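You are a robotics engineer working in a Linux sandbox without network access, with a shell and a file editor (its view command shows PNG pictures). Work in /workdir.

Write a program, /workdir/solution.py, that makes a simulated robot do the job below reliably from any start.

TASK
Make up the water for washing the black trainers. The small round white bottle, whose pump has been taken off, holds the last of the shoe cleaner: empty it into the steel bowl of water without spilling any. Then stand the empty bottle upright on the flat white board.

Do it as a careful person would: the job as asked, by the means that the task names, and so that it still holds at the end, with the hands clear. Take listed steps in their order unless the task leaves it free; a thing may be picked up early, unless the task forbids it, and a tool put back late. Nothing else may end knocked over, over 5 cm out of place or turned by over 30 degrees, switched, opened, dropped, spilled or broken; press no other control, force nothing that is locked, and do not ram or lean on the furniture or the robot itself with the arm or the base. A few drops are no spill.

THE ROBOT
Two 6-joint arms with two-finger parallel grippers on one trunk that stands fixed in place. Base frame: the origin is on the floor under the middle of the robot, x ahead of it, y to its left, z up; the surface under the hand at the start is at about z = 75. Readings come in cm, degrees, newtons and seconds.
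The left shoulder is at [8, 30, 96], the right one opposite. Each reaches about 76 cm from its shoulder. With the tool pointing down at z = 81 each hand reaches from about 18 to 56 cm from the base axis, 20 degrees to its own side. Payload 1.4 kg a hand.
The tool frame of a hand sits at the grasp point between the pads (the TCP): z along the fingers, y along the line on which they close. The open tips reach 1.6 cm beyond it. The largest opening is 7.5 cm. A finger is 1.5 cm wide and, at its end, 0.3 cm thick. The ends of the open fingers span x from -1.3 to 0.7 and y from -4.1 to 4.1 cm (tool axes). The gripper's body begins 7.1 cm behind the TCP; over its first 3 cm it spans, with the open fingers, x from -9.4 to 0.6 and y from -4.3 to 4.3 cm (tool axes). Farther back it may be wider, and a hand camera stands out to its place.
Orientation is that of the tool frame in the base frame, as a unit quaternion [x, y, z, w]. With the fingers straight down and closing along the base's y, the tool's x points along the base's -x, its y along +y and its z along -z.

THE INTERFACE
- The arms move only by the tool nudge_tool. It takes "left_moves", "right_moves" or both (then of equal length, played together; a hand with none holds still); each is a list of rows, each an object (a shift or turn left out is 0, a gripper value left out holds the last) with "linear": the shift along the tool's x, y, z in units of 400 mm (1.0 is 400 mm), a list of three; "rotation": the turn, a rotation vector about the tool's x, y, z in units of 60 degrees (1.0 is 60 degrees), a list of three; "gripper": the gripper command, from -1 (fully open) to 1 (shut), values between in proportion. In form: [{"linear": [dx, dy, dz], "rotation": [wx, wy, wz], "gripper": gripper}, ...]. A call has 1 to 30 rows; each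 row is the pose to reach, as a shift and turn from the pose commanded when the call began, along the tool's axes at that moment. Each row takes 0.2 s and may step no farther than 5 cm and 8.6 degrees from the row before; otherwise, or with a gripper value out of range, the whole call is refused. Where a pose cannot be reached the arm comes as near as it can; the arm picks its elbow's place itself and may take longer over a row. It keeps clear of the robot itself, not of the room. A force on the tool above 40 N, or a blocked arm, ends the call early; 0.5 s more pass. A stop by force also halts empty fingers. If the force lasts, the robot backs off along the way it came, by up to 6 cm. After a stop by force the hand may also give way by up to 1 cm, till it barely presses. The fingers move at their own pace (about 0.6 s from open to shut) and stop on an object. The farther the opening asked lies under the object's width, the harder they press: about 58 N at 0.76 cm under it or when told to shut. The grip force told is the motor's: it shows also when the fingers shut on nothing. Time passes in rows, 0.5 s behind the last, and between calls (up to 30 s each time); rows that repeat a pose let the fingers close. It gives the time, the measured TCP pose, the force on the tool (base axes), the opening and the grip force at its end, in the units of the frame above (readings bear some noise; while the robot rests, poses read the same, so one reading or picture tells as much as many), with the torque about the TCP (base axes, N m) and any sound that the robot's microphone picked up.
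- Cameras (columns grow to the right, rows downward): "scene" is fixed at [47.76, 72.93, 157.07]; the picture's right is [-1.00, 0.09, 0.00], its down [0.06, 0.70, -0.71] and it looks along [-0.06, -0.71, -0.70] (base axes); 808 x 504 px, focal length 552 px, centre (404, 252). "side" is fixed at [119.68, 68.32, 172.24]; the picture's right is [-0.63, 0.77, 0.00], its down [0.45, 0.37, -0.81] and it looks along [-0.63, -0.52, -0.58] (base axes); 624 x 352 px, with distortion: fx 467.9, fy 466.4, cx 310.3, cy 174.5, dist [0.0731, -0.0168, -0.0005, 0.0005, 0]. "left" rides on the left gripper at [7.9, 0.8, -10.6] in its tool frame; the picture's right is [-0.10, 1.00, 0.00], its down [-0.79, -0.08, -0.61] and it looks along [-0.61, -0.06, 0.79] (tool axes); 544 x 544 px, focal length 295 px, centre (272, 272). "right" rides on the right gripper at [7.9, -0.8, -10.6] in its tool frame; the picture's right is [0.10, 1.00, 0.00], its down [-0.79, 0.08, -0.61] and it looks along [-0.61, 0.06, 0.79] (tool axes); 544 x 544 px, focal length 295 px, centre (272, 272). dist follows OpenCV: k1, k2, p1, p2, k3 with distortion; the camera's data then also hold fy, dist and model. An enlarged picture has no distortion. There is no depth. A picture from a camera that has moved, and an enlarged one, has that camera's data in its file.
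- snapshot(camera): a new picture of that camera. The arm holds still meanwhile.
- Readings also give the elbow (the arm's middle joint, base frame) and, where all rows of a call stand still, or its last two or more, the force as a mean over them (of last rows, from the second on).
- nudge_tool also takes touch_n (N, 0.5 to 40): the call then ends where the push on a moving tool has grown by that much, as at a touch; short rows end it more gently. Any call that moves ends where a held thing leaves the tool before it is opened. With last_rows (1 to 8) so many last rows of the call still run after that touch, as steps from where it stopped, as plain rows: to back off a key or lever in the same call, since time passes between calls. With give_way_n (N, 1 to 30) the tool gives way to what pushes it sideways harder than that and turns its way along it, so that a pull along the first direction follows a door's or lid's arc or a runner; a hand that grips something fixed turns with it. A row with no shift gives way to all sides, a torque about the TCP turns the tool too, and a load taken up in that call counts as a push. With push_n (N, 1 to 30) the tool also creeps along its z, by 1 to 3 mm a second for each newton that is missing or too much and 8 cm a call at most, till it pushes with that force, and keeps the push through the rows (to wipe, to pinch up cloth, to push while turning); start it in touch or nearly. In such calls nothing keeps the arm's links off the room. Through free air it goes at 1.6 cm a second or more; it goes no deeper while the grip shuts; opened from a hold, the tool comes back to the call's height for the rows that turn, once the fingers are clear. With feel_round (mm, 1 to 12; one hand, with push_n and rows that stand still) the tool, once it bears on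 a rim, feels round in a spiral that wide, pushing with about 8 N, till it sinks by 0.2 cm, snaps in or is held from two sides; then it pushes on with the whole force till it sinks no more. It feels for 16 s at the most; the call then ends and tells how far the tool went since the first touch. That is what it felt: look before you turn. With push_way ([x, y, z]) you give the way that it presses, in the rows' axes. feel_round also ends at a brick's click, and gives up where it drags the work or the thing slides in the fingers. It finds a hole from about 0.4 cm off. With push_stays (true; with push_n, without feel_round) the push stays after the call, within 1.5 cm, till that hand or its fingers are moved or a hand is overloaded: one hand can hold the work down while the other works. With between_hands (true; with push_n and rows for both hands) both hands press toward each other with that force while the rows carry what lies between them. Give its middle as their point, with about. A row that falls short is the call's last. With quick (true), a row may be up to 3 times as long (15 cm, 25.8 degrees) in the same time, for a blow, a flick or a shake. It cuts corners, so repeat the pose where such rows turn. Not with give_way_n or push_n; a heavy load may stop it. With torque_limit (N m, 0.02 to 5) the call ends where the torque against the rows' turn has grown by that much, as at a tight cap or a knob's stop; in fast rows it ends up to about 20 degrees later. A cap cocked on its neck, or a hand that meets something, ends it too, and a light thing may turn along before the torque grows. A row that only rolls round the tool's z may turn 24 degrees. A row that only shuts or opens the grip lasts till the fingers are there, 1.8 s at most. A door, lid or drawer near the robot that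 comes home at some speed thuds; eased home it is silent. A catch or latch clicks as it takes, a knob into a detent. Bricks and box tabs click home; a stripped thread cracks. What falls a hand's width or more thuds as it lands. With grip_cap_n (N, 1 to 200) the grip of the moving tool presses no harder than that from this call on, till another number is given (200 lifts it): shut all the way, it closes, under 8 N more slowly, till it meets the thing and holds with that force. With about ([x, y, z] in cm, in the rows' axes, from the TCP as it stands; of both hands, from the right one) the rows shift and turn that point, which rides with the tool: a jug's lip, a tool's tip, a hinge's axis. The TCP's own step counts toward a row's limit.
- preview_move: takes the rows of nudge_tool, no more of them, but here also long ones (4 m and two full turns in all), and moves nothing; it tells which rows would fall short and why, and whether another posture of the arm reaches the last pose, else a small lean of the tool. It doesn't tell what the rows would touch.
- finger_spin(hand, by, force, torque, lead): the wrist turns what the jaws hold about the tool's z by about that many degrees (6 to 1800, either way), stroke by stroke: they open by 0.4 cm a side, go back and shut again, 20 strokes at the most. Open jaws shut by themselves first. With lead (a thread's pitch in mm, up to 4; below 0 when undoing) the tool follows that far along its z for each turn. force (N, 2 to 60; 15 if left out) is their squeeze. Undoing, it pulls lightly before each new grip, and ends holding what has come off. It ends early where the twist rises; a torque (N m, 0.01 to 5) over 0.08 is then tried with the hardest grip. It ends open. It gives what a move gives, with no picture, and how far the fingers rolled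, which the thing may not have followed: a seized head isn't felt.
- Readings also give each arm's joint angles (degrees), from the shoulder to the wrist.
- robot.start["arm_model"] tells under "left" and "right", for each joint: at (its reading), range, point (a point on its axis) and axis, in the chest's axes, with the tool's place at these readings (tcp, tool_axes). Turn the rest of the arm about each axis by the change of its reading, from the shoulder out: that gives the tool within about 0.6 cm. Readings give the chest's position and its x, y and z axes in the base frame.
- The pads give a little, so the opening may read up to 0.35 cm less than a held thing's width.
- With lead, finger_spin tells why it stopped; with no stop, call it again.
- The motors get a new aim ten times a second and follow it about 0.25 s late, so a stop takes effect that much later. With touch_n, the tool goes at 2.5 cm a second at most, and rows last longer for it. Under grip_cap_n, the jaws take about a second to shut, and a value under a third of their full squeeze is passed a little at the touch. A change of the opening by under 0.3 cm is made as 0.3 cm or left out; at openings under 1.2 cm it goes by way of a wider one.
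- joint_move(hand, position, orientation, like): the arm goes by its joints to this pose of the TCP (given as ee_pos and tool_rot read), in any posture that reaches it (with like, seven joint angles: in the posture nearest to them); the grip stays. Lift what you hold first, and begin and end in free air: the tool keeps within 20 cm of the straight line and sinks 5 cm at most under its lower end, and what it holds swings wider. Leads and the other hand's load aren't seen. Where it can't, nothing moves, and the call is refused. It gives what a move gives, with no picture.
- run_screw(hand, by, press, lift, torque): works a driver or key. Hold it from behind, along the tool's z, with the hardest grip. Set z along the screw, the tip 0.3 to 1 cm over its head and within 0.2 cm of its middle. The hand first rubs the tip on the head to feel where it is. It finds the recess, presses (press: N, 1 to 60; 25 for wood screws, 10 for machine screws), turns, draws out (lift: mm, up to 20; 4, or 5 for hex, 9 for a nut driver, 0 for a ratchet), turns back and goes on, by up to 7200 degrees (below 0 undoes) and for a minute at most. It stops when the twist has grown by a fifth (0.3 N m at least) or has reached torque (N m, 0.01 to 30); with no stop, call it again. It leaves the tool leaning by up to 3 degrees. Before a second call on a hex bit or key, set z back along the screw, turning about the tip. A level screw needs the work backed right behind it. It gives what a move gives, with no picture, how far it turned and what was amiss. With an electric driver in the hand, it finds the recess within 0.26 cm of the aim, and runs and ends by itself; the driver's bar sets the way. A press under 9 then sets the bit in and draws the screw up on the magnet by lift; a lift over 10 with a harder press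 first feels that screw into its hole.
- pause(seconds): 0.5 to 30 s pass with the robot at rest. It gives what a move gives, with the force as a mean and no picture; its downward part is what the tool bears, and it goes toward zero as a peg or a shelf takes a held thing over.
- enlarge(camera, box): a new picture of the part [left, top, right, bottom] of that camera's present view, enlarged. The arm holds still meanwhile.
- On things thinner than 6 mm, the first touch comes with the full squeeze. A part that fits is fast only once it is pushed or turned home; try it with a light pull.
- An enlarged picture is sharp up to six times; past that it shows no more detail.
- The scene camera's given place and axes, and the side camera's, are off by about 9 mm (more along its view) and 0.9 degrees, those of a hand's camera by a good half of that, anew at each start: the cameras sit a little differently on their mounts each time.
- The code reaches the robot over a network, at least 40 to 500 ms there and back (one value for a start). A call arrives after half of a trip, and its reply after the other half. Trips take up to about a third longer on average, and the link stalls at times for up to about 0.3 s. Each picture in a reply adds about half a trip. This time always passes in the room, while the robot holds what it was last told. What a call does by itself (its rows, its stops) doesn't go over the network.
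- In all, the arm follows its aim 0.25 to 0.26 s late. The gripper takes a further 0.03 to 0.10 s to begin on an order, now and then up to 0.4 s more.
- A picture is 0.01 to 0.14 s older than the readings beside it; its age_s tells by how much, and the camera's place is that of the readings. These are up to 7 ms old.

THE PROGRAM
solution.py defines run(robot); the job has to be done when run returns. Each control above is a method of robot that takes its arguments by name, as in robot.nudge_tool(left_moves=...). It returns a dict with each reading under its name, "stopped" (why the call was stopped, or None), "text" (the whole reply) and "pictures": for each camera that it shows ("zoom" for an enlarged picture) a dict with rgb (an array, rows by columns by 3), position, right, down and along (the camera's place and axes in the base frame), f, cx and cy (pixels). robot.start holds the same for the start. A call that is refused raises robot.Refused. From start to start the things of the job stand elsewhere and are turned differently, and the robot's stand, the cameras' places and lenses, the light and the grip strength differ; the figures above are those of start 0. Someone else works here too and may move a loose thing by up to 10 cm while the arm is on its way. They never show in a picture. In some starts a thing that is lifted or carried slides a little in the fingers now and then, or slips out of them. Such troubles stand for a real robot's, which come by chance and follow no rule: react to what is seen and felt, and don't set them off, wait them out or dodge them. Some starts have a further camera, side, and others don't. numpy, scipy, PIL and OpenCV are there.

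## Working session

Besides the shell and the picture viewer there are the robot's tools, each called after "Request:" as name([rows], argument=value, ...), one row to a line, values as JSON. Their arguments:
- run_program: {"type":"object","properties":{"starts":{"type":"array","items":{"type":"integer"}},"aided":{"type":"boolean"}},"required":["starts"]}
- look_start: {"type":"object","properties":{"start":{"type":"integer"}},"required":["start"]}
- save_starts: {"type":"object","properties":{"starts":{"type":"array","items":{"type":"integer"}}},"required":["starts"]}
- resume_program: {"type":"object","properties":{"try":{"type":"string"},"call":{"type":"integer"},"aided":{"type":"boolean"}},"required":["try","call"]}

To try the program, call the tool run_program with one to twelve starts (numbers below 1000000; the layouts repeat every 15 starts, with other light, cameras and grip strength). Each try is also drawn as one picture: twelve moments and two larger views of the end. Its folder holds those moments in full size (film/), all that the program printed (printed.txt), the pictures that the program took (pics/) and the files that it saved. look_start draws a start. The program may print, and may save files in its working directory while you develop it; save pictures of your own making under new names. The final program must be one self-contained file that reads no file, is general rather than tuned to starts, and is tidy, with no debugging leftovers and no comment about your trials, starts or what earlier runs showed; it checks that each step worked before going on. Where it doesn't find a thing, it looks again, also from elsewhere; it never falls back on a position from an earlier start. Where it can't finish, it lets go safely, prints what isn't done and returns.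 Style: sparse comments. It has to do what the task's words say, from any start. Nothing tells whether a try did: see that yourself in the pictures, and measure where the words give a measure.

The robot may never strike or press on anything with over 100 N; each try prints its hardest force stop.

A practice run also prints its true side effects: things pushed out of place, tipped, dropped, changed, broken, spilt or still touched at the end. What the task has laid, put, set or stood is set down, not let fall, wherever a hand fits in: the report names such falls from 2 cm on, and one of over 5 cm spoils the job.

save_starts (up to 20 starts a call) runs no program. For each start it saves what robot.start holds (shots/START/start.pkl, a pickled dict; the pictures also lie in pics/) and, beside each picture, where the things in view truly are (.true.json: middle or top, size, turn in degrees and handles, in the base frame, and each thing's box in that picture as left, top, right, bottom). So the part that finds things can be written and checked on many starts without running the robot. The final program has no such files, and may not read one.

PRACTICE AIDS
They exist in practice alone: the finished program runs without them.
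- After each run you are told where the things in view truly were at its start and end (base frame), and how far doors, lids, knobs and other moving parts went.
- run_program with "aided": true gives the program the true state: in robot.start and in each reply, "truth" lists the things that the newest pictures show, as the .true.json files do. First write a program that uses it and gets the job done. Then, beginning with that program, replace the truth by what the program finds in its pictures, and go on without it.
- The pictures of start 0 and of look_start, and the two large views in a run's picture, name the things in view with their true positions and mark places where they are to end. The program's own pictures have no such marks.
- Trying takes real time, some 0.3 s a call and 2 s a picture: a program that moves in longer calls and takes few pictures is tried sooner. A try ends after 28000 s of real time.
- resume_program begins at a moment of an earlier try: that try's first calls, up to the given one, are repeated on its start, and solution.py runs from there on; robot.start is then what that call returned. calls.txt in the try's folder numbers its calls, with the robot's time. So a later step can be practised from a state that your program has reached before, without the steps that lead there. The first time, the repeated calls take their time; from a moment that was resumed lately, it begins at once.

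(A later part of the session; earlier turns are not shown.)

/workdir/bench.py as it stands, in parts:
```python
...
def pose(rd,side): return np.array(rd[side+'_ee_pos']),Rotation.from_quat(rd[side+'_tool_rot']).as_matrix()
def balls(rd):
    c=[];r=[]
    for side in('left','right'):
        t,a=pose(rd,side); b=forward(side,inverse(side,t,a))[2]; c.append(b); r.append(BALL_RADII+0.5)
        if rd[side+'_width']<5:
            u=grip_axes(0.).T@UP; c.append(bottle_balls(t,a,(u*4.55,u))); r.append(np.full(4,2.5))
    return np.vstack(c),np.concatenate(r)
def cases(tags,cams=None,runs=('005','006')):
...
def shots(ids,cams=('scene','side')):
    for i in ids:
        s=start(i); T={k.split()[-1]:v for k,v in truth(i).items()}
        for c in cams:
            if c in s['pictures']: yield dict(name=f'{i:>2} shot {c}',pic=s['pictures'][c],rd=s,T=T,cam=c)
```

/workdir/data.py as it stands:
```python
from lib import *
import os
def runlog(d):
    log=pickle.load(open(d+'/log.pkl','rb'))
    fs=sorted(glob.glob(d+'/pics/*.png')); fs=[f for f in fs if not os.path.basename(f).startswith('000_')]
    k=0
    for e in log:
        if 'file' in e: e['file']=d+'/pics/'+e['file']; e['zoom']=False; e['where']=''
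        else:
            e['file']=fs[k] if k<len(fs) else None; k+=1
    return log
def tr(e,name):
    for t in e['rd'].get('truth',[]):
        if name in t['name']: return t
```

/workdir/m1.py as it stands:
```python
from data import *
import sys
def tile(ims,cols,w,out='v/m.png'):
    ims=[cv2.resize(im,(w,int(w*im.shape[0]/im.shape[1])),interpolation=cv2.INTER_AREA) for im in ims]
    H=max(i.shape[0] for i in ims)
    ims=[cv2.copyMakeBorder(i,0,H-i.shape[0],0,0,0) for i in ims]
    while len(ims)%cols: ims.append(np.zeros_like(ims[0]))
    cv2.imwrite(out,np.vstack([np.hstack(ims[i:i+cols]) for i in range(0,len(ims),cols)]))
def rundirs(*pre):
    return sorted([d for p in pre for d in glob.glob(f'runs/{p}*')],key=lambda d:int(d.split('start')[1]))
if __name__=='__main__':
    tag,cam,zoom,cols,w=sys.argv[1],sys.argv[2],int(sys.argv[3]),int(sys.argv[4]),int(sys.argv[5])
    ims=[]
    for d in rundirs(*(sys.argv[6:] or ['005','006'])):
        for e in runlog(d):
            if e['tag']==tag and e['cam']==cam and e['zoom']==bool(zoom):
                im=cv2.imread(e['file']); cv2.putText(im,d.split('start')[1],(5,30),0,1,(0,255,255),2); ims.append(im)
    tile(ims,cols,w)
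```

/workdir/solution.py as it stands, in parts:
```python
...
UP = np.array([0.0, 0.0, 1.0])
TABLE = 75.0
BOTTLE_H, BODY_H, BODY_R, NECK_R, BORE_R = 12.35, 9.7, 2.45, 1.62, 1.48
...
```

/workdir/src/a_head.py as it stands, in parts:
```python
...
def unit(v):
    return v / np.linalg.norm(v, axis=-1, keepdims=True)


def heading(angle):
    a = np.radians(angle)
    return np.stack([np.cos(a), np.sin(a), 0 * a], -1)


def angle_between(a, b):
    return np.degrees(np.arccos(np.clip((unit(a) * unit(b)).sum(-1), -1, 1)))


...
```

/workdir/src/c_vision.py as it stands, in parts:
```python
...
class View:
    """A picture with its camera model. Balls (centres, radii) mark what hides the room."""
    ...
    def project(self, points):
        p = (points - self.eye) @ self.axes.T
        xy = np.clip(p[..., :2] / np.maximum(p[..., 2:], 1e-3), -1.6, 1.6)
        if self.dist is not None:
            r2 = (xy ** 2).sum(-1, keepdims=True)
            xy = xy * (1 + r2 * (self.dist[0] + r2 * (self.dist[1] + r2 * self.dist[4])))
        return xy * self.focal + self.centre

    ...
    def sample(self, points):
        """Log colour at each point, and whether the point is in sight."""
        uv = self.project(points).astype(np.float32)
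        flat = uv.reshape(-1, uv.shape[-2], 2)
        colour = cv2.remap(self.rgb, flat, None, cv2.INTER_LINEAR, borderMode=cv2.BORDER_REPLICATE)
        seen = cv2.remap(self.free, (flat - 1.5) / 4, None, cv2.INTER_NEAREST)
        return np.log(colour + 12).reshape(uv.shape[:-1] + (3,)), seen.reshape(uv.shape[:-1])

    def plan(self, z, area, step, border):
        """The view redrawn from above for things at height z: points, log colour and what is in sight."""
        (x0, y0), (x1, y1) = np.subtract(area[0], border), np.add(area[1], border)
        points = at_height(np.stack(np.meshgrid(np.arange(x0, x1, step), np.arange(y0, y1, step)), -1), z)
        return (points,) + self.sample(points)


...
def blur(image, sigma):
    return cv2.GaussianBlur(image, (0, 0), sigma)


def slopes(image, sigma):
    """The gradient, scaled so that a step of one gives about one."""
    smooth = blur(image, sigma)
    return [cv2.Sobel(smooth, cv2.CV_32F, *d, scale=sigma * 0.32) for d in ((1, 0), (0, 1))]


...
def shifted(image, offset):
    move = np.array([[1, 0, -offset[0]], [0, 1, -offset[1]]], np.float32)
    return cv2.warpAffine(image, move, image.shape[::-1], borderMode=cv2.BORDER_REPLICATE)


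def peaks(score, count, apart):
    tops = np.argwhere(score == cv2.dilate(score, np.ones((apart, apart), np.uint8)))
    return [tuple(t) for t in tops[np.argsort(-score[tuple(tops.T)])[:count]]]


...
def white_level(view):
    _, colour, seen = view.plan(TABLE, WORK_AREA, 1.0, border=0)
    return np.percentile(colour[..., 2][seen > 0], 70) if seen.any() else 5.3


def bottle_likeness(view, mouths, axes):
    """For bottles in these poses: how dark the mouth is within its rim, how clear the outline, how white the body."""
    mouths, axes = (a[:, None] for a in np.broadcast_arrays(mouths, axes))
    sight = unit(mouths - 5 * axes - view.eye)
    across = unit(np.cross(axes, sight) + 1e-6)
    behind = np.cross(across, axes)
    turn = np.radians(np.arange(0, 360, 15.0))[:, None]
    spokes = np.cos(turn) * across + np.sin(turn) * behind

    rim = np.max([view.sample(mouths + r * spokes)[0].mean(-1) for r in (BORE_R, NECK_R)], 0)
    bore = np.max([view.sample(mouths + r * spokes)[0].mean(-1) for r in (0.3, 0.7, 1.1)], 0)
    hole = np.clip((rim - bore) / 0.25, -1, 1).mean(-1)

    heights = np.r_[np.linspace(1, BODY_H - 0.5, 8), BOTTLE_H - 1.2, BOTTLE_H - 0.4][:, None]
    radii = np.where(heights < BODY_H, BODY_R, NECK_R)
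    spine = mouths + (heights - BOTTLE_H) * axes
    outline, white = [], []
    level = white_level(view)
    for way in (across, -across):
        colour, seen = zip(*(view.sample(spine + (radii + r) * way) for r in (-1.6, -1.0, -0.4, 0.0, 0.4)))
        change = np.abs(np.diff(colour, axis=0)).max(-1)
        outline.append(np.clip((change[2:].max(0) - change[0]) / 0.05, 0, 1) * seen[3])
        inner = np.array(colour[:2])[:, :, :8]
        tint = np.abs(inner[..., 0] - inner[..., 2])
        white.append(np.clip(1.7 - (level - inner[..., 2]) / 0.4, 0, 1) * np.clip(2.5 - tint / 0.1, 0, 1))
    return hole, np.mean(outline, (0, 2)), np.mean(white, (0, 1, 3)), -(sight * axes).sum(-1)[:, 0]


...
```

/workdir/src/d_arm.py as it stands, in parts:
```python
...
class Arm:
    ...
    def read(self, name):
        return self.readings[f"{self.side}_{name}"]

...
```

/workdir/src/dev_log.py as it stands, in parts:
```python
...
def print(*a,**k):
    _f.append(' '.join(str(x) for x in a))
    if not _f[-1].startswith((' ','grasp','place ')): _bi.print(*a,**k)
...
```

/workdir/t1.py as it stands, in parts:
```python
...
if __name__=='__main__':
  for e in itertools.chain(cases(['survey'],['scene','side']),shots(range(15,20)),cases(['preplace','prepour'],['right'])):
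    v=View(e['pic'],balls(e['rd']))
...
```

View /workdir/v/m.png

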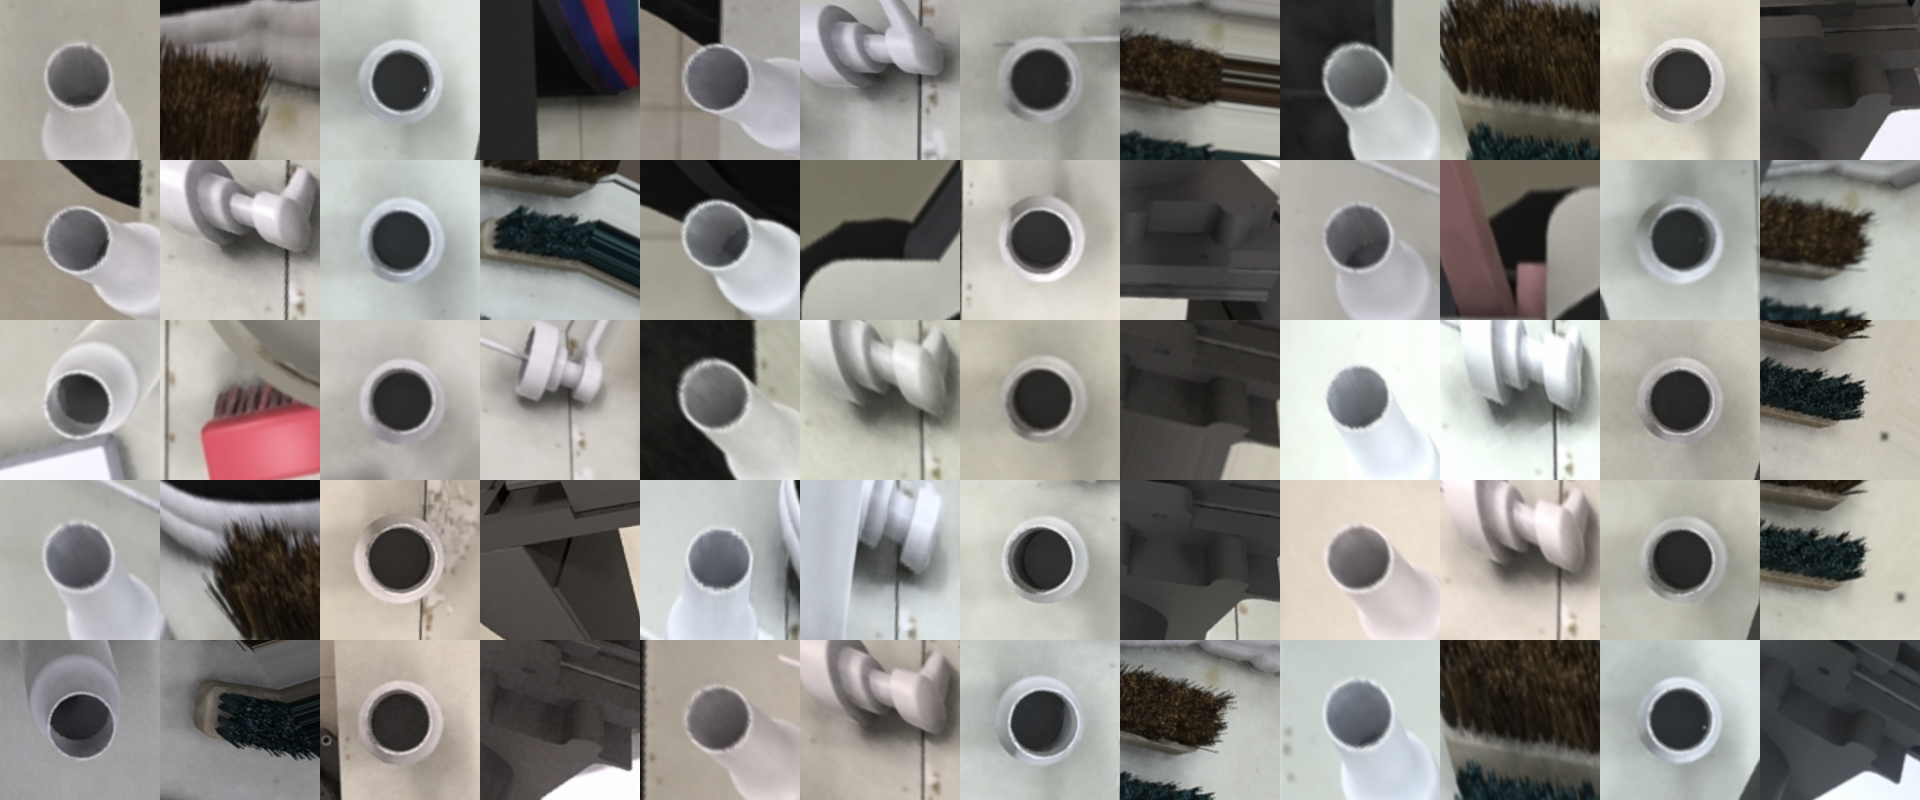

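```bash
cd /workdir && python - <<'E'
s=open('src/c_vision.py').read()
s=s[:s.index('def bottle_likeness(')]
s+='''def whiteness(colour, level):
    tint = np.abs(colour[..., 0] - colour[..., 2])
    return np.clip(1.8 - (level - colour[..., 2]) / 0.4, 0, 1) * np.clip(2.5 - tint / 0.1, 0, 1)


def body_likeness(view, mouths, axes):
    """For bottles in these poses: how clear the two flanks are, and how plain and white it is between them."""
    mouths, axes = (a[:, None] for a in np.broadcast_arrays(mouths, axes))
    across = unit(np.cross(axes, mouths - view.eye) + 1e-6)
    heights = np.r_[np.linspace(1, BODY_H - 0.5, 9), BOTTLE_H - 1.2, BOTTLE_H - 0.4][:, None]
    radii = np.where(heights < BODY_H, BODY_R, NECK_R)
    spine = mouths + (heights - BOTTLE_H) * axes
    level, outline, plain = white_level(view), [], []
    for way in (across, -across):
        colour, seen = zip(*(view.sample(spine + (radii + r) * way) for r in (-1.9, -1.2, -0.5, 0.0, 0.5)))
        change = np.abs(np.diff(colour, axis=0)).max(-1)
        outline.append(np.clip((change[2:].max(0) - change[0]) / 0.05, 0, 1) * seen[3])
        inner = np.array(colour[:3])[:, :, :7]
        rough = np.abs(np.diff(inner, 2, axis=2)).max(-1)
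        plain.append(whiteness(inner, level)[:, :, 1:-1] * np.clip(1.3 - rough / 0.1, 0, 1))
    return np.mean(outline, (0, 2)), np.mean(plain, (0, 1, 3))


def find_bottle(view, area, floor=TABLE):
    """A standing bottle: a round, dark mouth in a bright rim and, if seen from the side, the body under it."""
    step = 0.12
    points, colour, seen = view.plan(floor + BOTTLE_H, area, step, border=2)
    gx, gy = slopes(colour.mean(-1), 1.0)
    size = np.hypot(gx, gy) + 1e-6
    strength = np.minimum(size / 0.06, 1) * np.clip(cv2.dilate(colour[..., 2], np.ones((5, 5))) - white_level(view) + 1, 0, 0.4) / 0.4
    score = 0
    for spoke in heading(np.arange(0, 360, 18.0))[:, :2]:
        edge = strength * np.maximum((gx * spoke[0] + gy * spoke[1]) / size, 0) ** 12
        score += shifted(edge, spoke * (BORE_R - 0.1) / step) / 20
    score = blur(score, 0.8) * seen
    tops = peaks(score, 10, 21)
    mouths, roundness = np.array([points[k] for k in tops]), np.array([score[k] for k in tops])
    outline, plain = body_likeness(view, mouths, UP)
    return mouths, roundness, outline, plain, angle_between(view.eye - mouths, UP)
'''
open('src/c_vision.py','w').write(s)
E
cat > t4.py <<'E'
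from bench import *
from collections import defaultdict
R=defaultdict(lambda:([],[]))
for e in itertools.chain(cases(['survey'],['scene','side','sceneZ']),shots(range(15,20)),cases(['hover','mid','at'],['right'])):
    v=View(e['pic'],balls(e['rd']) if e['cam'] not in('right',) else None); b=np.array(e['T']['bottle']['centre']); t0=time.time()
    M,h,o,w,f=find_bottle(v,WORK_AREA); err=np.linalg.norm((M-b)[:,:2],axis=1); lim=8 if e['cam']!='right' else 2.5
    key=' '.join(e['name'].split()[1:]).replace('shot','survey'); tot=h if e['cam']=='right' else h+0.4*o+0.4*w
    for I,L in zip((np.where(err<lim)[0],np.where(err>=lim)[0]),R[key]):
        if len(I): k=I[tot[I].argmax()]; L.append((round(float(tot[k]),2),e['name'][:2],*[round(float(x),2) for x in (h[k],o[k],w[k],err[k])]))
for k,(g,b) in R.items():
    print(k,len(g),len(b)); print('  worst true',sorted(g)[:5]); print('  best false',sorted(b)[::-1][:4])
print(time.time()-t0)
E
python t4.py
```

```text
survey scene 19 20
  worst true [(1.35, ' 6', 0.82, 0.7, 0.63, 0.64), (1.35, '12', 0.79, 0.8, 0.59, 0.83), (1.35, '17', 0.71, 0.7, 0.9, 0.46), (1.41, '18', 0.75, 0.68, 0.94, 1.7), (1.43, ' 2', 0.73, 0.83, 0.93, 3.16)]
  best false [(1.06, '10', 0.54, 0.54, 0.74, 15.99), (1.04, ' 0', 0.45, 0.48, 0.99, 16.97), (1.0, '18', 0.46, 0.37, 0.98, 41.66), (1.0, ' 4', 0.4, 0.73, 0.79, 31.28)]
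survey side 14 17
  worst true [(1.09, ' 0', 0.47, 0.61, 0.94, 1.86), (1.43, ' 1', 0.81, 0.63, 0.92, 1.27), (1.46, '15', 0.87, 0.5, 0.96, 0.58), (1.46, '18', 0.88, 0.5, 0.96, 3.74), (1.49, '13', 0.81, 0.76, 0.94, 1.54)]
  best false [(1.14, ' 6', 0.58, 0.42, 0.99, 10.5), (1.12, '14', 0.45, 0.68, 0.98, 51.4), (1.12, '12', 0.43, 0.75, 0.97, 56.96), (1.08, '11', 0.48, 0.53, 0.96, 17.52)]
survey sceneZ 15 15
  worst true [(1.28, ' 6', 0.77, 0.62, 0.66, 0.71), (1.35, '12', 0.78, 0.76, 0.68, 0.94), (1.38, ' 7', 0.76, 0.66, 0.9, 1.36), (1.48, ' 2', 0.77, 0.85, 0.93, 3.14), (1.5, ' 4', 0.8, 0.79, 0.96, 0.36)]
  best false [(1.02, '10', 0.45, 0.61, 0.81, 15.92), (0.98, '12', 0.39, 0.59, 0.88, 20.4), (0.96, '14', 0.43, 0.34, 0.99, 11.48), (0.96, ' 0', 0.39, 0.45, 0.99, 16.77)]
hover right 15 15
  worst true [(0.83, '13', 0.83, 1.0, 0.0, 0.37), (0.85, ' 9', 0.85, 1.0, 0.0, 0.13), (0.85, '10', 0.85, 1.0, 0.01, 0.42), (0.9, ' 5', 0.9, 0.99, 0.03, 0.1), (0.91, '11', 0.91, 0.95, 0.01, 0.78)]
  best false [(0.53, ' 1', 0.53, 0.31, 0.95, 11.46), (0.5, '10', 0.5, 0.16, 0.98, 9.95), (0.49, '13', 0.49, 0.22, 0.99, 10.15), (0.48, ' 7', 0.48, 0.59, 0.68, 16.52)]
mid right 15 15
  worst true [(0.84, '13', 0.84, 1.0, 0.0, 0.78), (0.89, '10', 0.89, 1.0, 0.0, 0.66), (0.9, ' 5', 0.9, 0.95, 0.0, 0.2), (0.9, ' 9', 0.9, 1.0, 0.0, 0.2), (0.92, ' 4', 0.92, 1.0, 0.0, 0.96)]
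  best false [(0.49, '10', 0.49, 0.07, 0.99, 8.96), (0.47, ' 7', 0.47, 0.56, 0.28, 14.69), (0.44, '13', 0.44, 0.37, 0.99, 9.44), (0.43, ' 8', 0.43, 0.48, 0.65, 13.49)]
at right 15 15
  worst true [(0.82, '13', 0.82, 1.0, 0.0, 1.29), (0.87, ' 5', 0.87, 1.0, 0.0, 0.46), (0.88, '10', 0.88, 1.0, 0.0, 0.91), (0.89, ' 2', 0.89, 1.0, 0.0, 0.71), (0.91, ' 4', 0.91, 1.0, 0.0, 0.98)]
  best false [(0.45, ' 1', 0.45, 0.41, 0.25, 8.69), (0.43, '13', 0.43, 0.36, 0.95, 5.31), (0.41, ' 8', 0.41, 0.19, 1.0, 7.78), (0.4, '10', 0.4, 0.58, 0.9, 4.14)]
0.1839141845703125
```

```bash
cd /workdir && cat > t6.py <<'E'
from bench import *
out=[]
for e in cases(['hover'],['right']):
    v=View(e['pic']); t,a=pose(e['rd'],'right'); g=v.rgb.mean(-1); dark=(g<0.55*np.percentile(g,70)).astype(np.uint8)
    n,lab=cv2.connectedComponents(dark); row=[]
    for sg in(-1,1):
        p=v.project(t+a@np.array([-0.3,sg*3.9,1.6])).astype(int); q=v.project(t+a@np.array([-1,sg*4.7,-2.5])).astype(int)
        m=(lab==lab[q[1],q[0]]); m[:p[1]-35]=0; m[:,:p[0]-45]=0; m[:,p[0]+45:]=0
        ys,xs=np.nonzero(m); y0=ys.min(); tip=np.array([xs[ys<=y0+1].mean(),y0])
        d=v.ray(tip)@a; eye=(v.eye-t)@a; P=eye+d*(1.6-eye[2])/d[2]
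        ed=[(xs[ys==y0+k].min()-tip[0],xs[ys==y0+k].max()-tip[0]) for k in(6,20,40)]
        row.append(np.r_[P[:2],tip-p,np.ravel(ed)])
    out.append(row); print(e['name'][:2],round(float(v.focal[0])),row[0],row[1][:4])
print(np.median(out,0))
E
python t6.py
```

```text
 0 295 [  0.44  -3.73   3.   -12.    -6.     3.   -17.     3.   -37.     1.  ] [  0.37   3.76   1.   -11.  ]
 1 295 [  0.89  -3.52   7.   -20.    -6.     7.   -19.    -1.   -37.    -3.  ] [  0.54   4.21  11.17 -13.  ]
 2 295 [  1.15  -3.58   5.6  -25.    -5.6    4.4  -17.6    4.4  -38.6    2.4 ] [  1.16   4.21  14.75 -24.  ]
 3 295 [ -0.47  -4.9  -19.82   2.    -7.18   3.82 -19.18   4.82 -25.18   1.82] [-0.44  3.53 -7.33  2.  ]
 4 295 [  1.56  -4.46 -14.5  -35.   -30.5   29.5  -30.5   28.5  -30.5   26.5 ] [  1.03   3.62   1.67 -23.  ]
 5 295 [  0.51  -4.01  -2.67 -14.    -7.33   2.67 -19.33   3.67 -39.33   1.67] [  0.46   4.12   9.   -12.  ]
 6 295 [  0.99  -4.08  -5.5  -23.    -6.5    3.5  -19.5    4.5  -39.5    2.5 ] [  1.01   3.72   3.67 -22.  ]
 7 295 [  0.36  -4.27  -8.6  -12.    -6.4    3.6  -18.4    4.6  -36.4    1.6 ] [ 0.17  4.02  5.   -7.  ]
 8 295 [  0.53  -4.03  -3.3  -14.    -7.7    3.3  -18.7    4.3  -39.7    2.3 ] [  0.57   3.84   4.3  -14.  ]
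 9 295 [  0.34  -4.27  -8.55 -11.    -7.45   3.55 -19.45   5.55 -36.45   3.55] [  0.36   4.23  10.18 -10.  ]
10 295 [  0.74  -3.52   7.33 -17.    -6.33   3.67 -17.33   4.67 -52.33   2.67] [  0.57   4.55  17.77 -13.  ]
11 295 [  0.22  -4.05  -3.18  -9.    -6.82   4.18 -17.82  12.18 -37.82   3.18] [ 0.25  3.96  4.67 -8.  ]
12 295 [  0.54  -4.06  -4.18 -15.    -7.82   3.18 -19.82   4.18 -40.82   2.18] [  0.58   3.74   1.75 -14.  ]
13 295 [  0.11  -4.48 -12.    -8.    -6.     4.   -33.     6.   -33.     3.  ] [ 0.08  4.08  6.3  -5.  ]
14 295 [  0.97  -3.66   3.86 -22.    -5.86   3.14 -17.86   3.14 -40.86   1.14] [  0.89   3.86   5.5  -20.  ]
[[  0.53  -4.05  -3.3  -14.    -6.5    3.6  -19.     4.5  -37.82   2.3 ]
 [  0.54   3.96   5.   -13.    -4.3    6.33  -7.75  16.33  -8.67  32.25]]
```

```bash
cd /workdir && cat > t6.py <<'E'
from bench import *
out=[]
for e in cases(['hover'],['right']):
    if int(e['name'][:2]) not in(0,2,7,8,12,14): continue
    v=View(e['pic']); t,a=pose(e['rd'],'right'); g=v.rgb.mean(-1); dark=(g<0.6*np.percentile(g,70)).astype(np.uint8)
    n,lab=cv2.connectedComponents(dark); tips=[];M=[]
    for sg in(-1,1):
        p=v.project(t+a@np.array([0.55,sg*4,1.6])).astype(int); q=v.project(t+a@np.array([-1,sg*4.7,-2.5])).astype(int)
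        m=(lab==lab[q[1],q[0]]); m[:p[1]-25]=0; m[:,:p[0]-70]=0; m[:,p[0]+70:]=0
        ys,xs=np.nonzero(m); y0=ys.min(); tips.append([xs[ys<=y0+1].mean(),y0-.5]); M.append((ys,xs,y0))
    eye0=v.eye.copy()
    def f(o): v.eye=eye0+a@o; return (v.project(t+np.array([[.55,-4,1.6],[.55,4,1.6]])@a.T)-tips).ravel()
    o=least_squares(f,np.zeros(3)).x; f(o); eye=(v.eye-t)@a; row=[]
    for sg,(ys,xs,y0) in zip((-1,1),M):
        for k in(6,18,36,54):
            x=xs[ys==y0+k]; outer,inner=(x.min()-.5,x.max()+.5)[::-sg]
            d=v.ray(np.array([outer,y0+k]))@a; A=eye+d*(0.55-eye[0])/d[0]
            d=v.ray(np.array([inner,y0+k]))@a; B=eye+d*(sg*3.75-eye[1])/d[1]
            row.append(np.r_[A,B])
    out.append(row); print(o,np.abs(f(o)).max())
print(np.median(out,0))
E
python t6.py
```

```text
[ 0.62 -0.07 -0.88] 0.1080801984971913
[-0.45 -0.34 -0.33] 0.07622420956334963
[-0.    0.15  0.36] 1.1140196898888348
[-0.02  0.17  0.01] 0.4793309738394953Traceback (most recent call last):
  File "/workdir/t6.py", line 16, in <module>
    x=xs[ys==y0+k]; outer,inner=(x.min()-.5,x.max()+.5)[::-sg]
                                 ~~~~~^^
    return umr_minimum(a, axis, None, out, keepdims, initial, where)
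ValueError: zero-size array to reduction operation minimum which has no identity
```

```bash
cd /workdir && sed -i 's/for k in(6,18,36,54)/for k in(6,15,25,36)/; s/p\[1\]-25/p[1]-16/' t6.py && python t6.py
```

```text
[ 0.62 -0.07 -0.88] 0.1080801984971913
[-0.45 -0.34 -0.33] 0.07622420956334963
[-0.    0.15  0.36] 1.1140196898888348
[-0.02  0.17  0.01] 0.4793309738394953
[ 0.11  0.15 -0.29] 0.16152563651249352
[ 0.08 -0.14 -0.85] 0.7318340441532882
[[ 0.55 -4.19  0.96  0.43 -3.75  1.26]
 [ 0.55 -4.35  0.13 -0.14 -3.75  1.32]
 [ 0.55 -4.5  -0.67 -0.59 -3.75  1.15]
 [ 0.55 -4.7  -1.48 -0.94 -3.75  0.62]
 [ 0.55  4.2   1.02  0.31  3.75  1.3 ]
 [ 0.55  4.33  0.28 -0.25  3.75  1.32]
 [ 0.55  4.48 -0.47 -0.69  3.75  1.06]
 [ 0.55  4.66 -1.23 -1.11  3.75  0.65]]
```

```bash
cd /workdir && cat > t7.py <<'E'
from bench import *
ims=[]
for e in cases(['at','lifted','prepour','drained','preplace','low'],['right']):
    if int(e['name'][:2]) not in(1,7,12,13,4): continue
    im=e['pic']['rgb'][160:400,155:395,::-1].copy(); b=e['T']['bottle']
    cv2.putText(im,f"{e['name'][:-6]} t{b['tilt']} w{e['rd']['right_width']}",(3,14),0,.5,(0,255,255),1); ims.append(cv2.resize(im,(300,300),interpolation=cv2.INTER_CUBIC))
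tile(ims,6,300)
E
python t7.py
```

```text
(no output)
```

View /workdir/v/m.png

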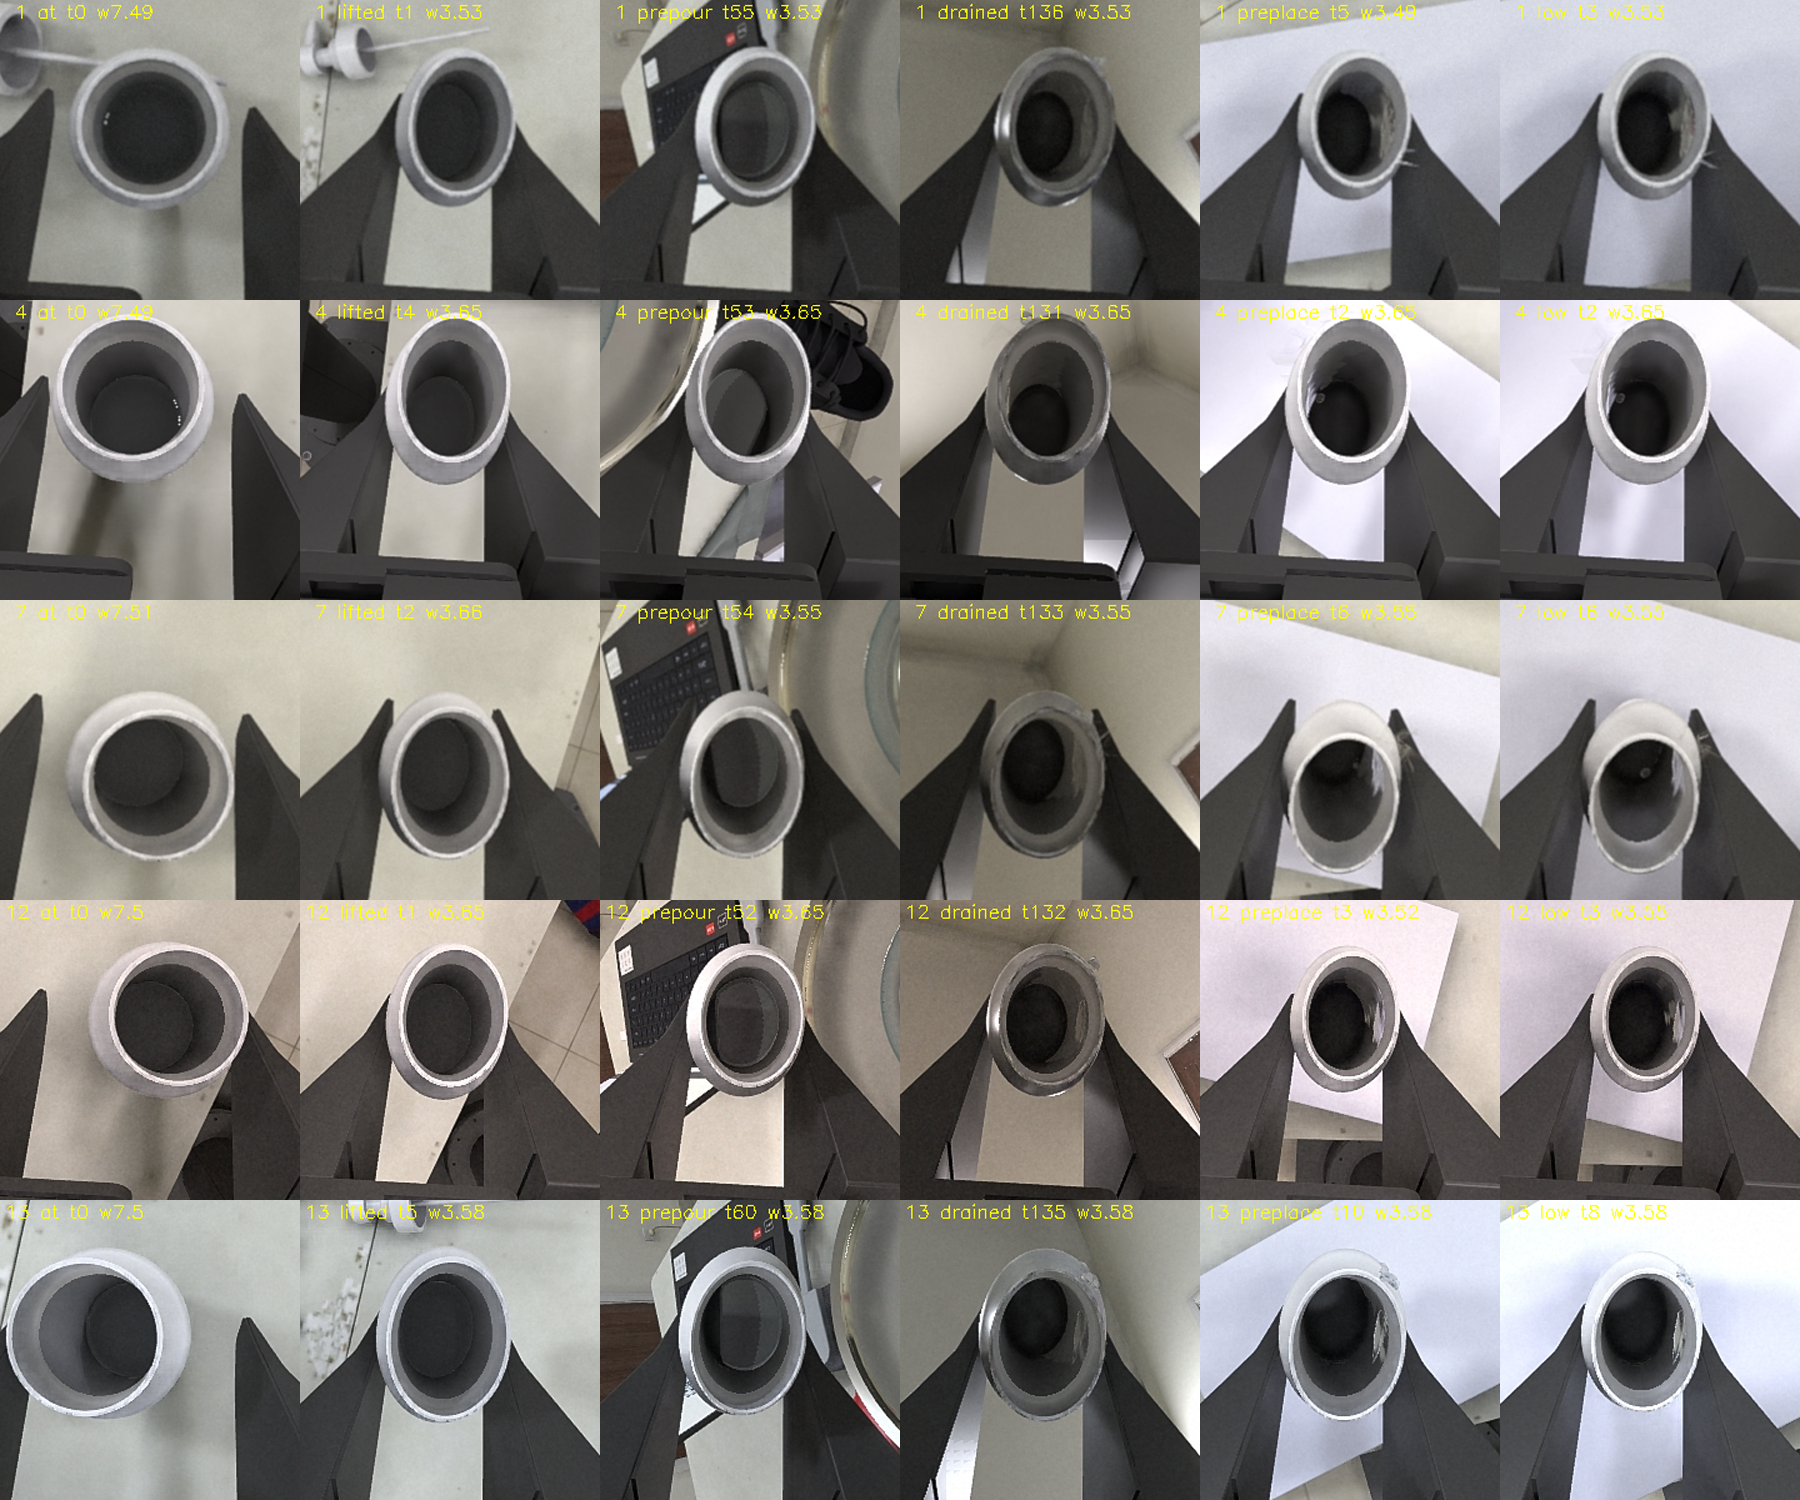

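```bash
cd /workdir && cat >> src/c_vision.py <<'E'


def search(score, start, span, counts, rounds=3):
    """The best point of a grid round the start, refined on ever finer grids."""
    best, span, counts = np.array(start, float), np.array(span, float), np.array(counts)
    for _ in range(rounds):
        grid = best + span * np.stack(np.meshgrid(*(np.linspace(-1, 1, n) for n in counts)), -1).reshape(-1, len(best))
        values = np.concatenate([score(part) for part in np.array_split(grid, len(grid) // 4000 + 1)])
        best, span, counts = grid[values.argmax()], span * 2.4 / (counts - 1), np.full(len(best), 7)
    return best, values.max()


# Points on the outline of an open fingertip as its own camera sees it, each with the way out of the finger.
_TIP = np.array([[0.55, 4.2, 1.0, 0, 1, 0], [0.55, 4.34, 0.2, 0, 1, 0], [0.55, 4.49, -0.57, 0, 1, 0],
                 [0.55, 4.68, -1.35, 0, 1, 0], [0.4, 3.75, 1.3, 0, -1, 0], [-0.2, 3.75, 1.3, 0, -1, 0],
                 [-0.8, 3.75, 0.9, 0, -1, 0], [0.55, 3.97, 1.55, 0.8, 0, 0.6], [0.55, 3.97, 1.55, 1.2, 0, 0.9]])
TIPS = np.vstack([_TIP, _TIP * [1, -1, 1, 1, -1, 1]])


def camera_offset(view, tcp, axes):
    """How far a hand camera sits from its given place, in tool axes, judged by the open fingertips."""
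    def contrast(offsets):
        outside, inside = (view.sample(tcp + (TIPS[:, :3] + r * TIPS[:, 3:] - offsets[:, None]) @ axes.T)[0].mean(-1)
                           for r in (0.08, -0.08))
        return np.tanh((outside - inside) / 0.8).mean(-1) - 0.02 * (offsets ** 2).sum(-1)
    return search(contrast, [0, 0, 0], [1.4, 1.2, 1.6], [19, 17, 17])


def ellipse(centres, axes, squash, radius):
    """Rings round the given axes in the tool frame, pressed flat between the fingers."""
    turn = np.radians(np.arange(0, 360, 10.0))[:, None]
    along = unit(np.cross([0, 1, 0], axes))[..., None, :]
    across = np.cross(axes[..., None, :], along) * np.asarray(squash)[..., None, None]
    return centres[..., None, :] + radius * (np.cos(turn) * along + np.sin(turn) * across)


def leaning(pitch, sideways=0.0):
    return unit(np.stack([np.cos(np.radians(pitch)), np.radians(sideways) + 0 * pitch, -np.sin(np.radians(pitch))], -1))


def fit_held(view, tcp, axes, held, width):
    """The held bottle's mouth and axis in the tool frame, from the rim and the throat under it."""
    def grey(points):
        return view.sample(tcp + points @ axes.T)[0].mean(-1)

    mouth, axis = held
    frame = np.array([np.cross([0, 1, 0], axis), [0, 1, 0], axis])

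    def rim(p):
        bright, dark = (np.exp(grey(ellipse(mouth + p[:, :3] @ frame, axis, p[:, 3], r))) for r in (1.55, 1.38))
        return np.tanh((bright - dark) / 100).mean(-1)

    p, quality = search(rim, [0, 0, 0, min(width / 4.9 + 0.07, 1)], [2.2, 0.5, 2, 0.04], [37, 9, 11, 2], rounds=4)
    mouth, squash = mouth + p[:3] @ frame, p[3]
    pivoted = np.degrees(np.arctan2(-mouth[2], mouth[0]))

    def throat(p):
        along = leaning(p[:, 0], p[:, 1])
        wall, depth = (grey(ellipse(mouth - 1.6 * along, along, squash, r)) for r in (1.55, 1.4))
        return np.clip((wall - depth) / 0.3, -0.3, 1).mean(-1) - ((p[:, 0] - pivoted) / 60) ** 2 - (p[:, 1] / 40) ** 2

    p, q2 = search(throat, [pivoted, 0], [24, 8], [33, 9])
    axis = leaning(*p)
    inside = np.concatenate([grey(ellipse(mouth, axis, squash, r)[None]) for r in np.arange(0.1, 1.3, 0.1)])
    dark = np.exp(np.percentile(inside, [5,30,60])) - 12
    return (mouth, axis), quality, q2, pivoted, p, squash, dark, np.exp(np.median(grey(ellipse(mouth, axis, squash, 1.55)[None])))-12
E
cat > t8.py <<'E'
from bench import *
off={}
for e in cases(['start','hover','mid','at','lifted','preplace'],['right']):
    t,a=pose(e['rd'],'right'); v=View(e['pic']); n=e['name'][:2]
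    if e['tag'] in('start','hover','mid','at'):
        o,q=camera_offset(v,t,a); print(n if e['tag']=='start' else '',o,f'{q:.2f}',end='\n' if e['tag']=='at' else '')
        if e['tag']=='hover': off[n]=o
pickle.dump(off,open('off.pkl','wb'))
ims=[]
for e in cases(['lifted','preplace'],['right']):
    t,a=pose(e['rd'],'right'); v=View(e['pic']); n=e['name'][:2]; v.eye+=a@off[n]; u=leaning(54.); t0=time.time()
    (m,ax),q,q2,pv,p,sq,dk,rim=fit_held(v,t,a,(4.55*u,u),e['rd']['right_width'])
    print(f"{e['name'][:11]:11} q {q:.2f} {q2:.2f} m {m} |m| {np.linalg.norm(m):.2f} piv {pv:.0f} ax {p} sq {sq:.2f} tilt read {angle_between(a@ax,UP):.0f} true {e['T']['bottle']['tilt']} dark {dk.round()} rim {rim:.0f}")
    im=cv2.resize(e['pic']['rgb'][160:400,155:395,::-1],(480,480),interpolation=cv2.INTER_CUBIC)
    for c in(m,m-1.6*ax):
        for x in v.project(t+ellipse(c,ax,sq,1.48)@a.T): cv2.circle(im,tuple(((x-[155,160]+.5)*2).round().astype(int).tolist()),2,(0,0,255),-1)
    ims.append(im)
tile(ims,8,240); print(time.time()-t0)
E
python t8.py
```

```text
 0 [ 0.62 -0.06 -0.91] 0.74 [ 0.65 -0.06 -0.86] 0.80 [ 0.62 -0.06 -0.88] 0.79 [ 0.62 -0.06 -0.91] 0.81
 1 [-0.07 -0.17  0.01] 0.84 [-0.04 -0.21 -0.03] 0.78 [-0.02 -0.21 -0.05] 0.73 [-0.02 -0.21  0.  ] 0.71
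 2 [-0.35 -0.39 -0.38] 0.89 [-0.38 -0.36 -0.46] 0.82 [-0.38 -0.36 -0.46] 0.84 [-0.47 -0.39 -0.23] 0.69
 3 [0.44 0.69 0.6 ] 0.85 [0.53 0.66 0.61] 0.81 [0.5  0.69 0.67] 0.81 [0.53 0.68 0.64] 0.80
 4 [-0.13  0.13 -0.71] 0.86 [ 0.41 -0.21 -1.68] 0.54 [-0.65  0.45  0.15] 0.44 [-0.16  0.07 -0.8 ] 0.65
 5 [-0.04 -0.02  0.17] 0.83 [-0.09 -0.02  0.2 ] 0.77 [-0.19  0.    0.16] 0.78 [-0.16 -0.04  0.28] 0.52
 6 [-0.22  0.11 -0.32] 0.80 [-0.26  0.13 -0.38] 0.79 [-0.29  0.15 -0.42] 0.80 [-0.31  0.15 -0.15] 0.75
 7 [0.04 0.21 0.38] 0.83 [0.   0.19 0.4 ] 0.80 [-0.02  0.15  0.38] 0.78 [0.02 0.19 0.37] 0.78
 8 [ 0.02  0.04 -0.23] 0.85 [ 0.07  0.06 -0.18] 0.88 [ 0.02  0.06 -0.14] 0.87 [ 0.    0.06 -0.17] 0.85
 9 [-0.24  0.06  0.66] 0.90 [-0.27  0.06  0.67] 0.76 [-0.31  0.09  0.8 ] 0.79 [-0.25  0.06  0.63] 0.76
10 [-0.16 -0.49 -0.08] 0.77 [-0.16 -0.45  0.03] 0.82 [-0.18 -0.45  0.03] 0.81 [-0.09 -0.47 -0.28] 0.55
11 [ 0.31 -0.02 -0.08] 0.90 [ 0.29  0.02 -0.05] 0.85 [ 0.31  0.04 -0.08] 0.84 [ 0.29  0.02 -0.09] 0.84
12 [ 0.16  0.15 -0.29] 0.90 [ 0.12  0.15 -0.3 ] 0.82 [ 0.13  0.09 -0.29] 0.81 [ 0.09  0.06 -0.32] 0.64
13 [-0.07  0.22  0.73] 0.84 [-0.02  0.21  0.68] 0.83 [-0.02  0.19  0.71] 0.86 [-0.11  0.23  0.86] 0.54
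14 [-0.02 -0.15 -0.82] 0.85 [ 0.06 -0.13 -0.83] 0.81 [ 0.02 -0.09 -0.78] 0.81 [-0.02 -0.09 -0.7 ] 0.79
 0 lifted r q 0.82 0.98 m [ 4.18 -0.04 -3.97] |m| 5.77 piv 44 ax [51.97 -0.16] sq 0.76 tilt read 2 true 4 dark [37. 40. 42.] rim 219
 0 preplace q 0.19 0.30 m [ 3.05 -0.06 -5.52] |m| 6.31 piv 61 ax [56.29  0.8 ] sq 0.68 tilt read 72 true 116 dark [41. 50. 54.] rim 58
 1 lifted r q 0.75 1.00 m [ 3.33 -0.16 -4.03] |m| 5.23 piv 50 ax [50.73 -0.48] sq 0.72 tilt read 3 true 1 dark [35. 38. 40.] rim 189
 1 preplace q 0.78 0.86 m [ 2.98 -0.1  -3.39] |m| 4.51 piv 49 ax [50.1  -1.52] sq 0.73 tilt read 3 true 5 dark [13. 20. 37.] rim 205
 2 lifted r q 0.86 1.00 m [ 3.01 -0.08 -4.3 ] |m| 5.26 piv 55 ax [53.97  0.  ] sq 0.76 tilt read 1 true 1 dark [37. 47. 49.] rim 235
 2 preplace q 0.84 0.92 m [ 3.06 -0.08 -4.36] |m| 5.33 piv 55 ax [52.23 -1.6 ] sq 0.75 tilt read 1 true 1 dark [16. 28. 65.] rim 250
 3 lifted r q 0.73 0.77 m [ 1.88  0.05 -3.19] |m| 3.70 piv 60 ax [55.42  5.12] sq 0.73 tilt read 4 true 1 dark [49. 56. 59.] rim 161
 3 preplace q 0.81 0.79 m [ 2.55  0.09 -4.17] |m| 4.89 piv 59 ax [49.56  4.  ] sq 0.75 tilt read 6 true 0 dark [16. 26. 32.] rim 242
 4 lifted r q 0.85 0.92 m [ 4.43 -0.42 -5.26] |m| 6.89 piv 50 ax [50.58 -0.32] sq 0.77 tilt read 1 true 4 dark [31. 40. 43.] rim 229
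 4 preplace q 0.84 0.93 m [ 4.46 -0.45 -5.4 ] |m| 7.01 piv 50 ax [50.22  1.52] sq 0.77 tilt read 1 true 2 dark [11. 25. 38.] rim 247
 5 lifted r q 0.81 0.91 m [ 3.49 -0.02 -4.48] |m| 5.68 piv 52 ax [50.89  0.32] sq 0.73 tilt read 3 true 1 dark [40. 44. 47.] rim 233
 5 preplace q 0.79 0.93 m [ 3.03 -0.02 -4.  ] |m| 5.02 piv 53 ax [51.69  0.32] sq 0.71 tilt read 2 true 4 dark [11. 19. 29.] rim 218
 6 lifted r q 0.80 1.00 m [ 3.57 -0.03 -4.35] |m| 5.62 piv 51 ax [51.3  0. ] sq 0.75 tilt read 3 true 1 dark [35. 40. 42.] rim 218
 6 preplace q 0.82 0.98 m [ 3.61 -0.03 -4.38] |m| 5.67 piv 50 ax [53.61  0.32] sq 0.74 tilt read 2 true 1 dark [13. 21. 50.] rim 230
 7 lifted r q 0.76 0.98 m [ 2.65 -0.01 -4.72] |m| 5.41 piv 61 ax [52.91  0.48] sq 0.75 tilt read 1 true 2 dark [32. 42. 45.] rim 208
 7 preplace q 0.71 0.65 m [ 1.79  0.01 -4.5 ] |m| 4.85 piv 68 ax [54.22  0.32] sq 0.75 tilt read 2 true 6 dark [15. 29. 42.] rim 205
 8 lifted r q 0.76 1.00 m [ 3.17 -0.13 -4.65] |m| 5.63 piv 56 ax [54.81 -0.48] sq 0.74 tilt read 3 true 1 dark [36. 38. 40.] rim 216
 8 preplace q 0.77 0.85 m [ 3.18 -0.12 -4.69] |m| 5.66 piv 56 ax [51.87 -1.12] sq 0.74 tilt read 1 true 1 dark [12. 19. 24.] rim 221
 9 lifted r q 0.80 1.00 m [ 3.47 -0.11 -4.27] |m| 5.51 piv 51 ax [49.   0.8] sq 0.74 tilt read 3 true 3 dark [36. 43. 45.] rim 238
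 9 preplace q 0.76 0.96 m [ 3.51 -0.12 -4.28] |m| 5.53 piv 51 ax [47.7 -1.2] sq 0.77 tilt read 3 true 2 dark [11. 20. 26.] rim 218
10 lifted r q 0.84 1.00 m [ 3.16  0.18 -4.68] |m| 5.65 piv 56 ax [52.98  0.48] sq 0.74 tilt read 2 true 2 dark [31. 43. 52.] rim 223
10 preplace q 0.87 0.91 m [ 3.08  0.09 -4.66] |m| 5.59 piv 57 ax [52.67  0.8 ] sq 0.74 tilt read 2 true 1 dark [18. 50. 85.] rim 248
11 lifted r q 0.72 0.68 m [ 2.16 -0.01 -4.05] |m| 4.59 piv 62 ax [54.09  0.88] sq 0.73 tilt read 1 true 2 dark [32. 44. 47.] rim 140
11 preplace q 0.81 0.74 m [ 2.46 -0.02 -4.74] |m| 5.34 piv 63 ax [55.27 -3.68] sq 0.75 tilt read 4 true 3 dark [12. 22. 37.] rim 231
12 lifted r q 0.86 1.00 m [ 3.47  0.02 -3.96] |m| 5.26 piv 49 ax [50.56 -0.16] sq 0.76 tilt read 3 true 1 dark [39. 44. 47.] rim 241
12 preplace q 0.85 0.89 m [ 3.    0.03 -3.36] |m| 4.50 piv 48 ax [53.45  2.32] sq 0.74 tilt read 3 true 3 dark [13. 21. 27.] rim 237
13 lifted r q 0.76 1.00 m [ 3.73 -0.07 -4.33] |m| 5.72 piv 49 ax [51.66  0.  ] sq 0.76 tilt read 3 true 5 dark [38. 41. 43.] rim 219
13 preplace q 0.79 0.96 m [ 3.13 -0.05 -3.89] |m| 4.99 piv 51 ax [56.35 -1.2 ] sq 0.76 tilt read 3 true 10 dark [13. 22. 31.] rim 228
14 lifted r q 0.79 1.00 m [ 3.56 -0.16 -4.56] |m| 5.79 piv 52 ax [52.36  0.  ] sq 0.75 tilt read 2 true 1 dark [39. 42. 44.] rim 221
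14 preplace q 0.83 0.96 m [ 3.89 -0.06 -4.53] |m| 5.97 piv 49 ax [54.42 -0.8 ] sq 0.74 tilt read 1 true 5 dark [16. 27. 52.] rim 237
0.21468353271484375
```

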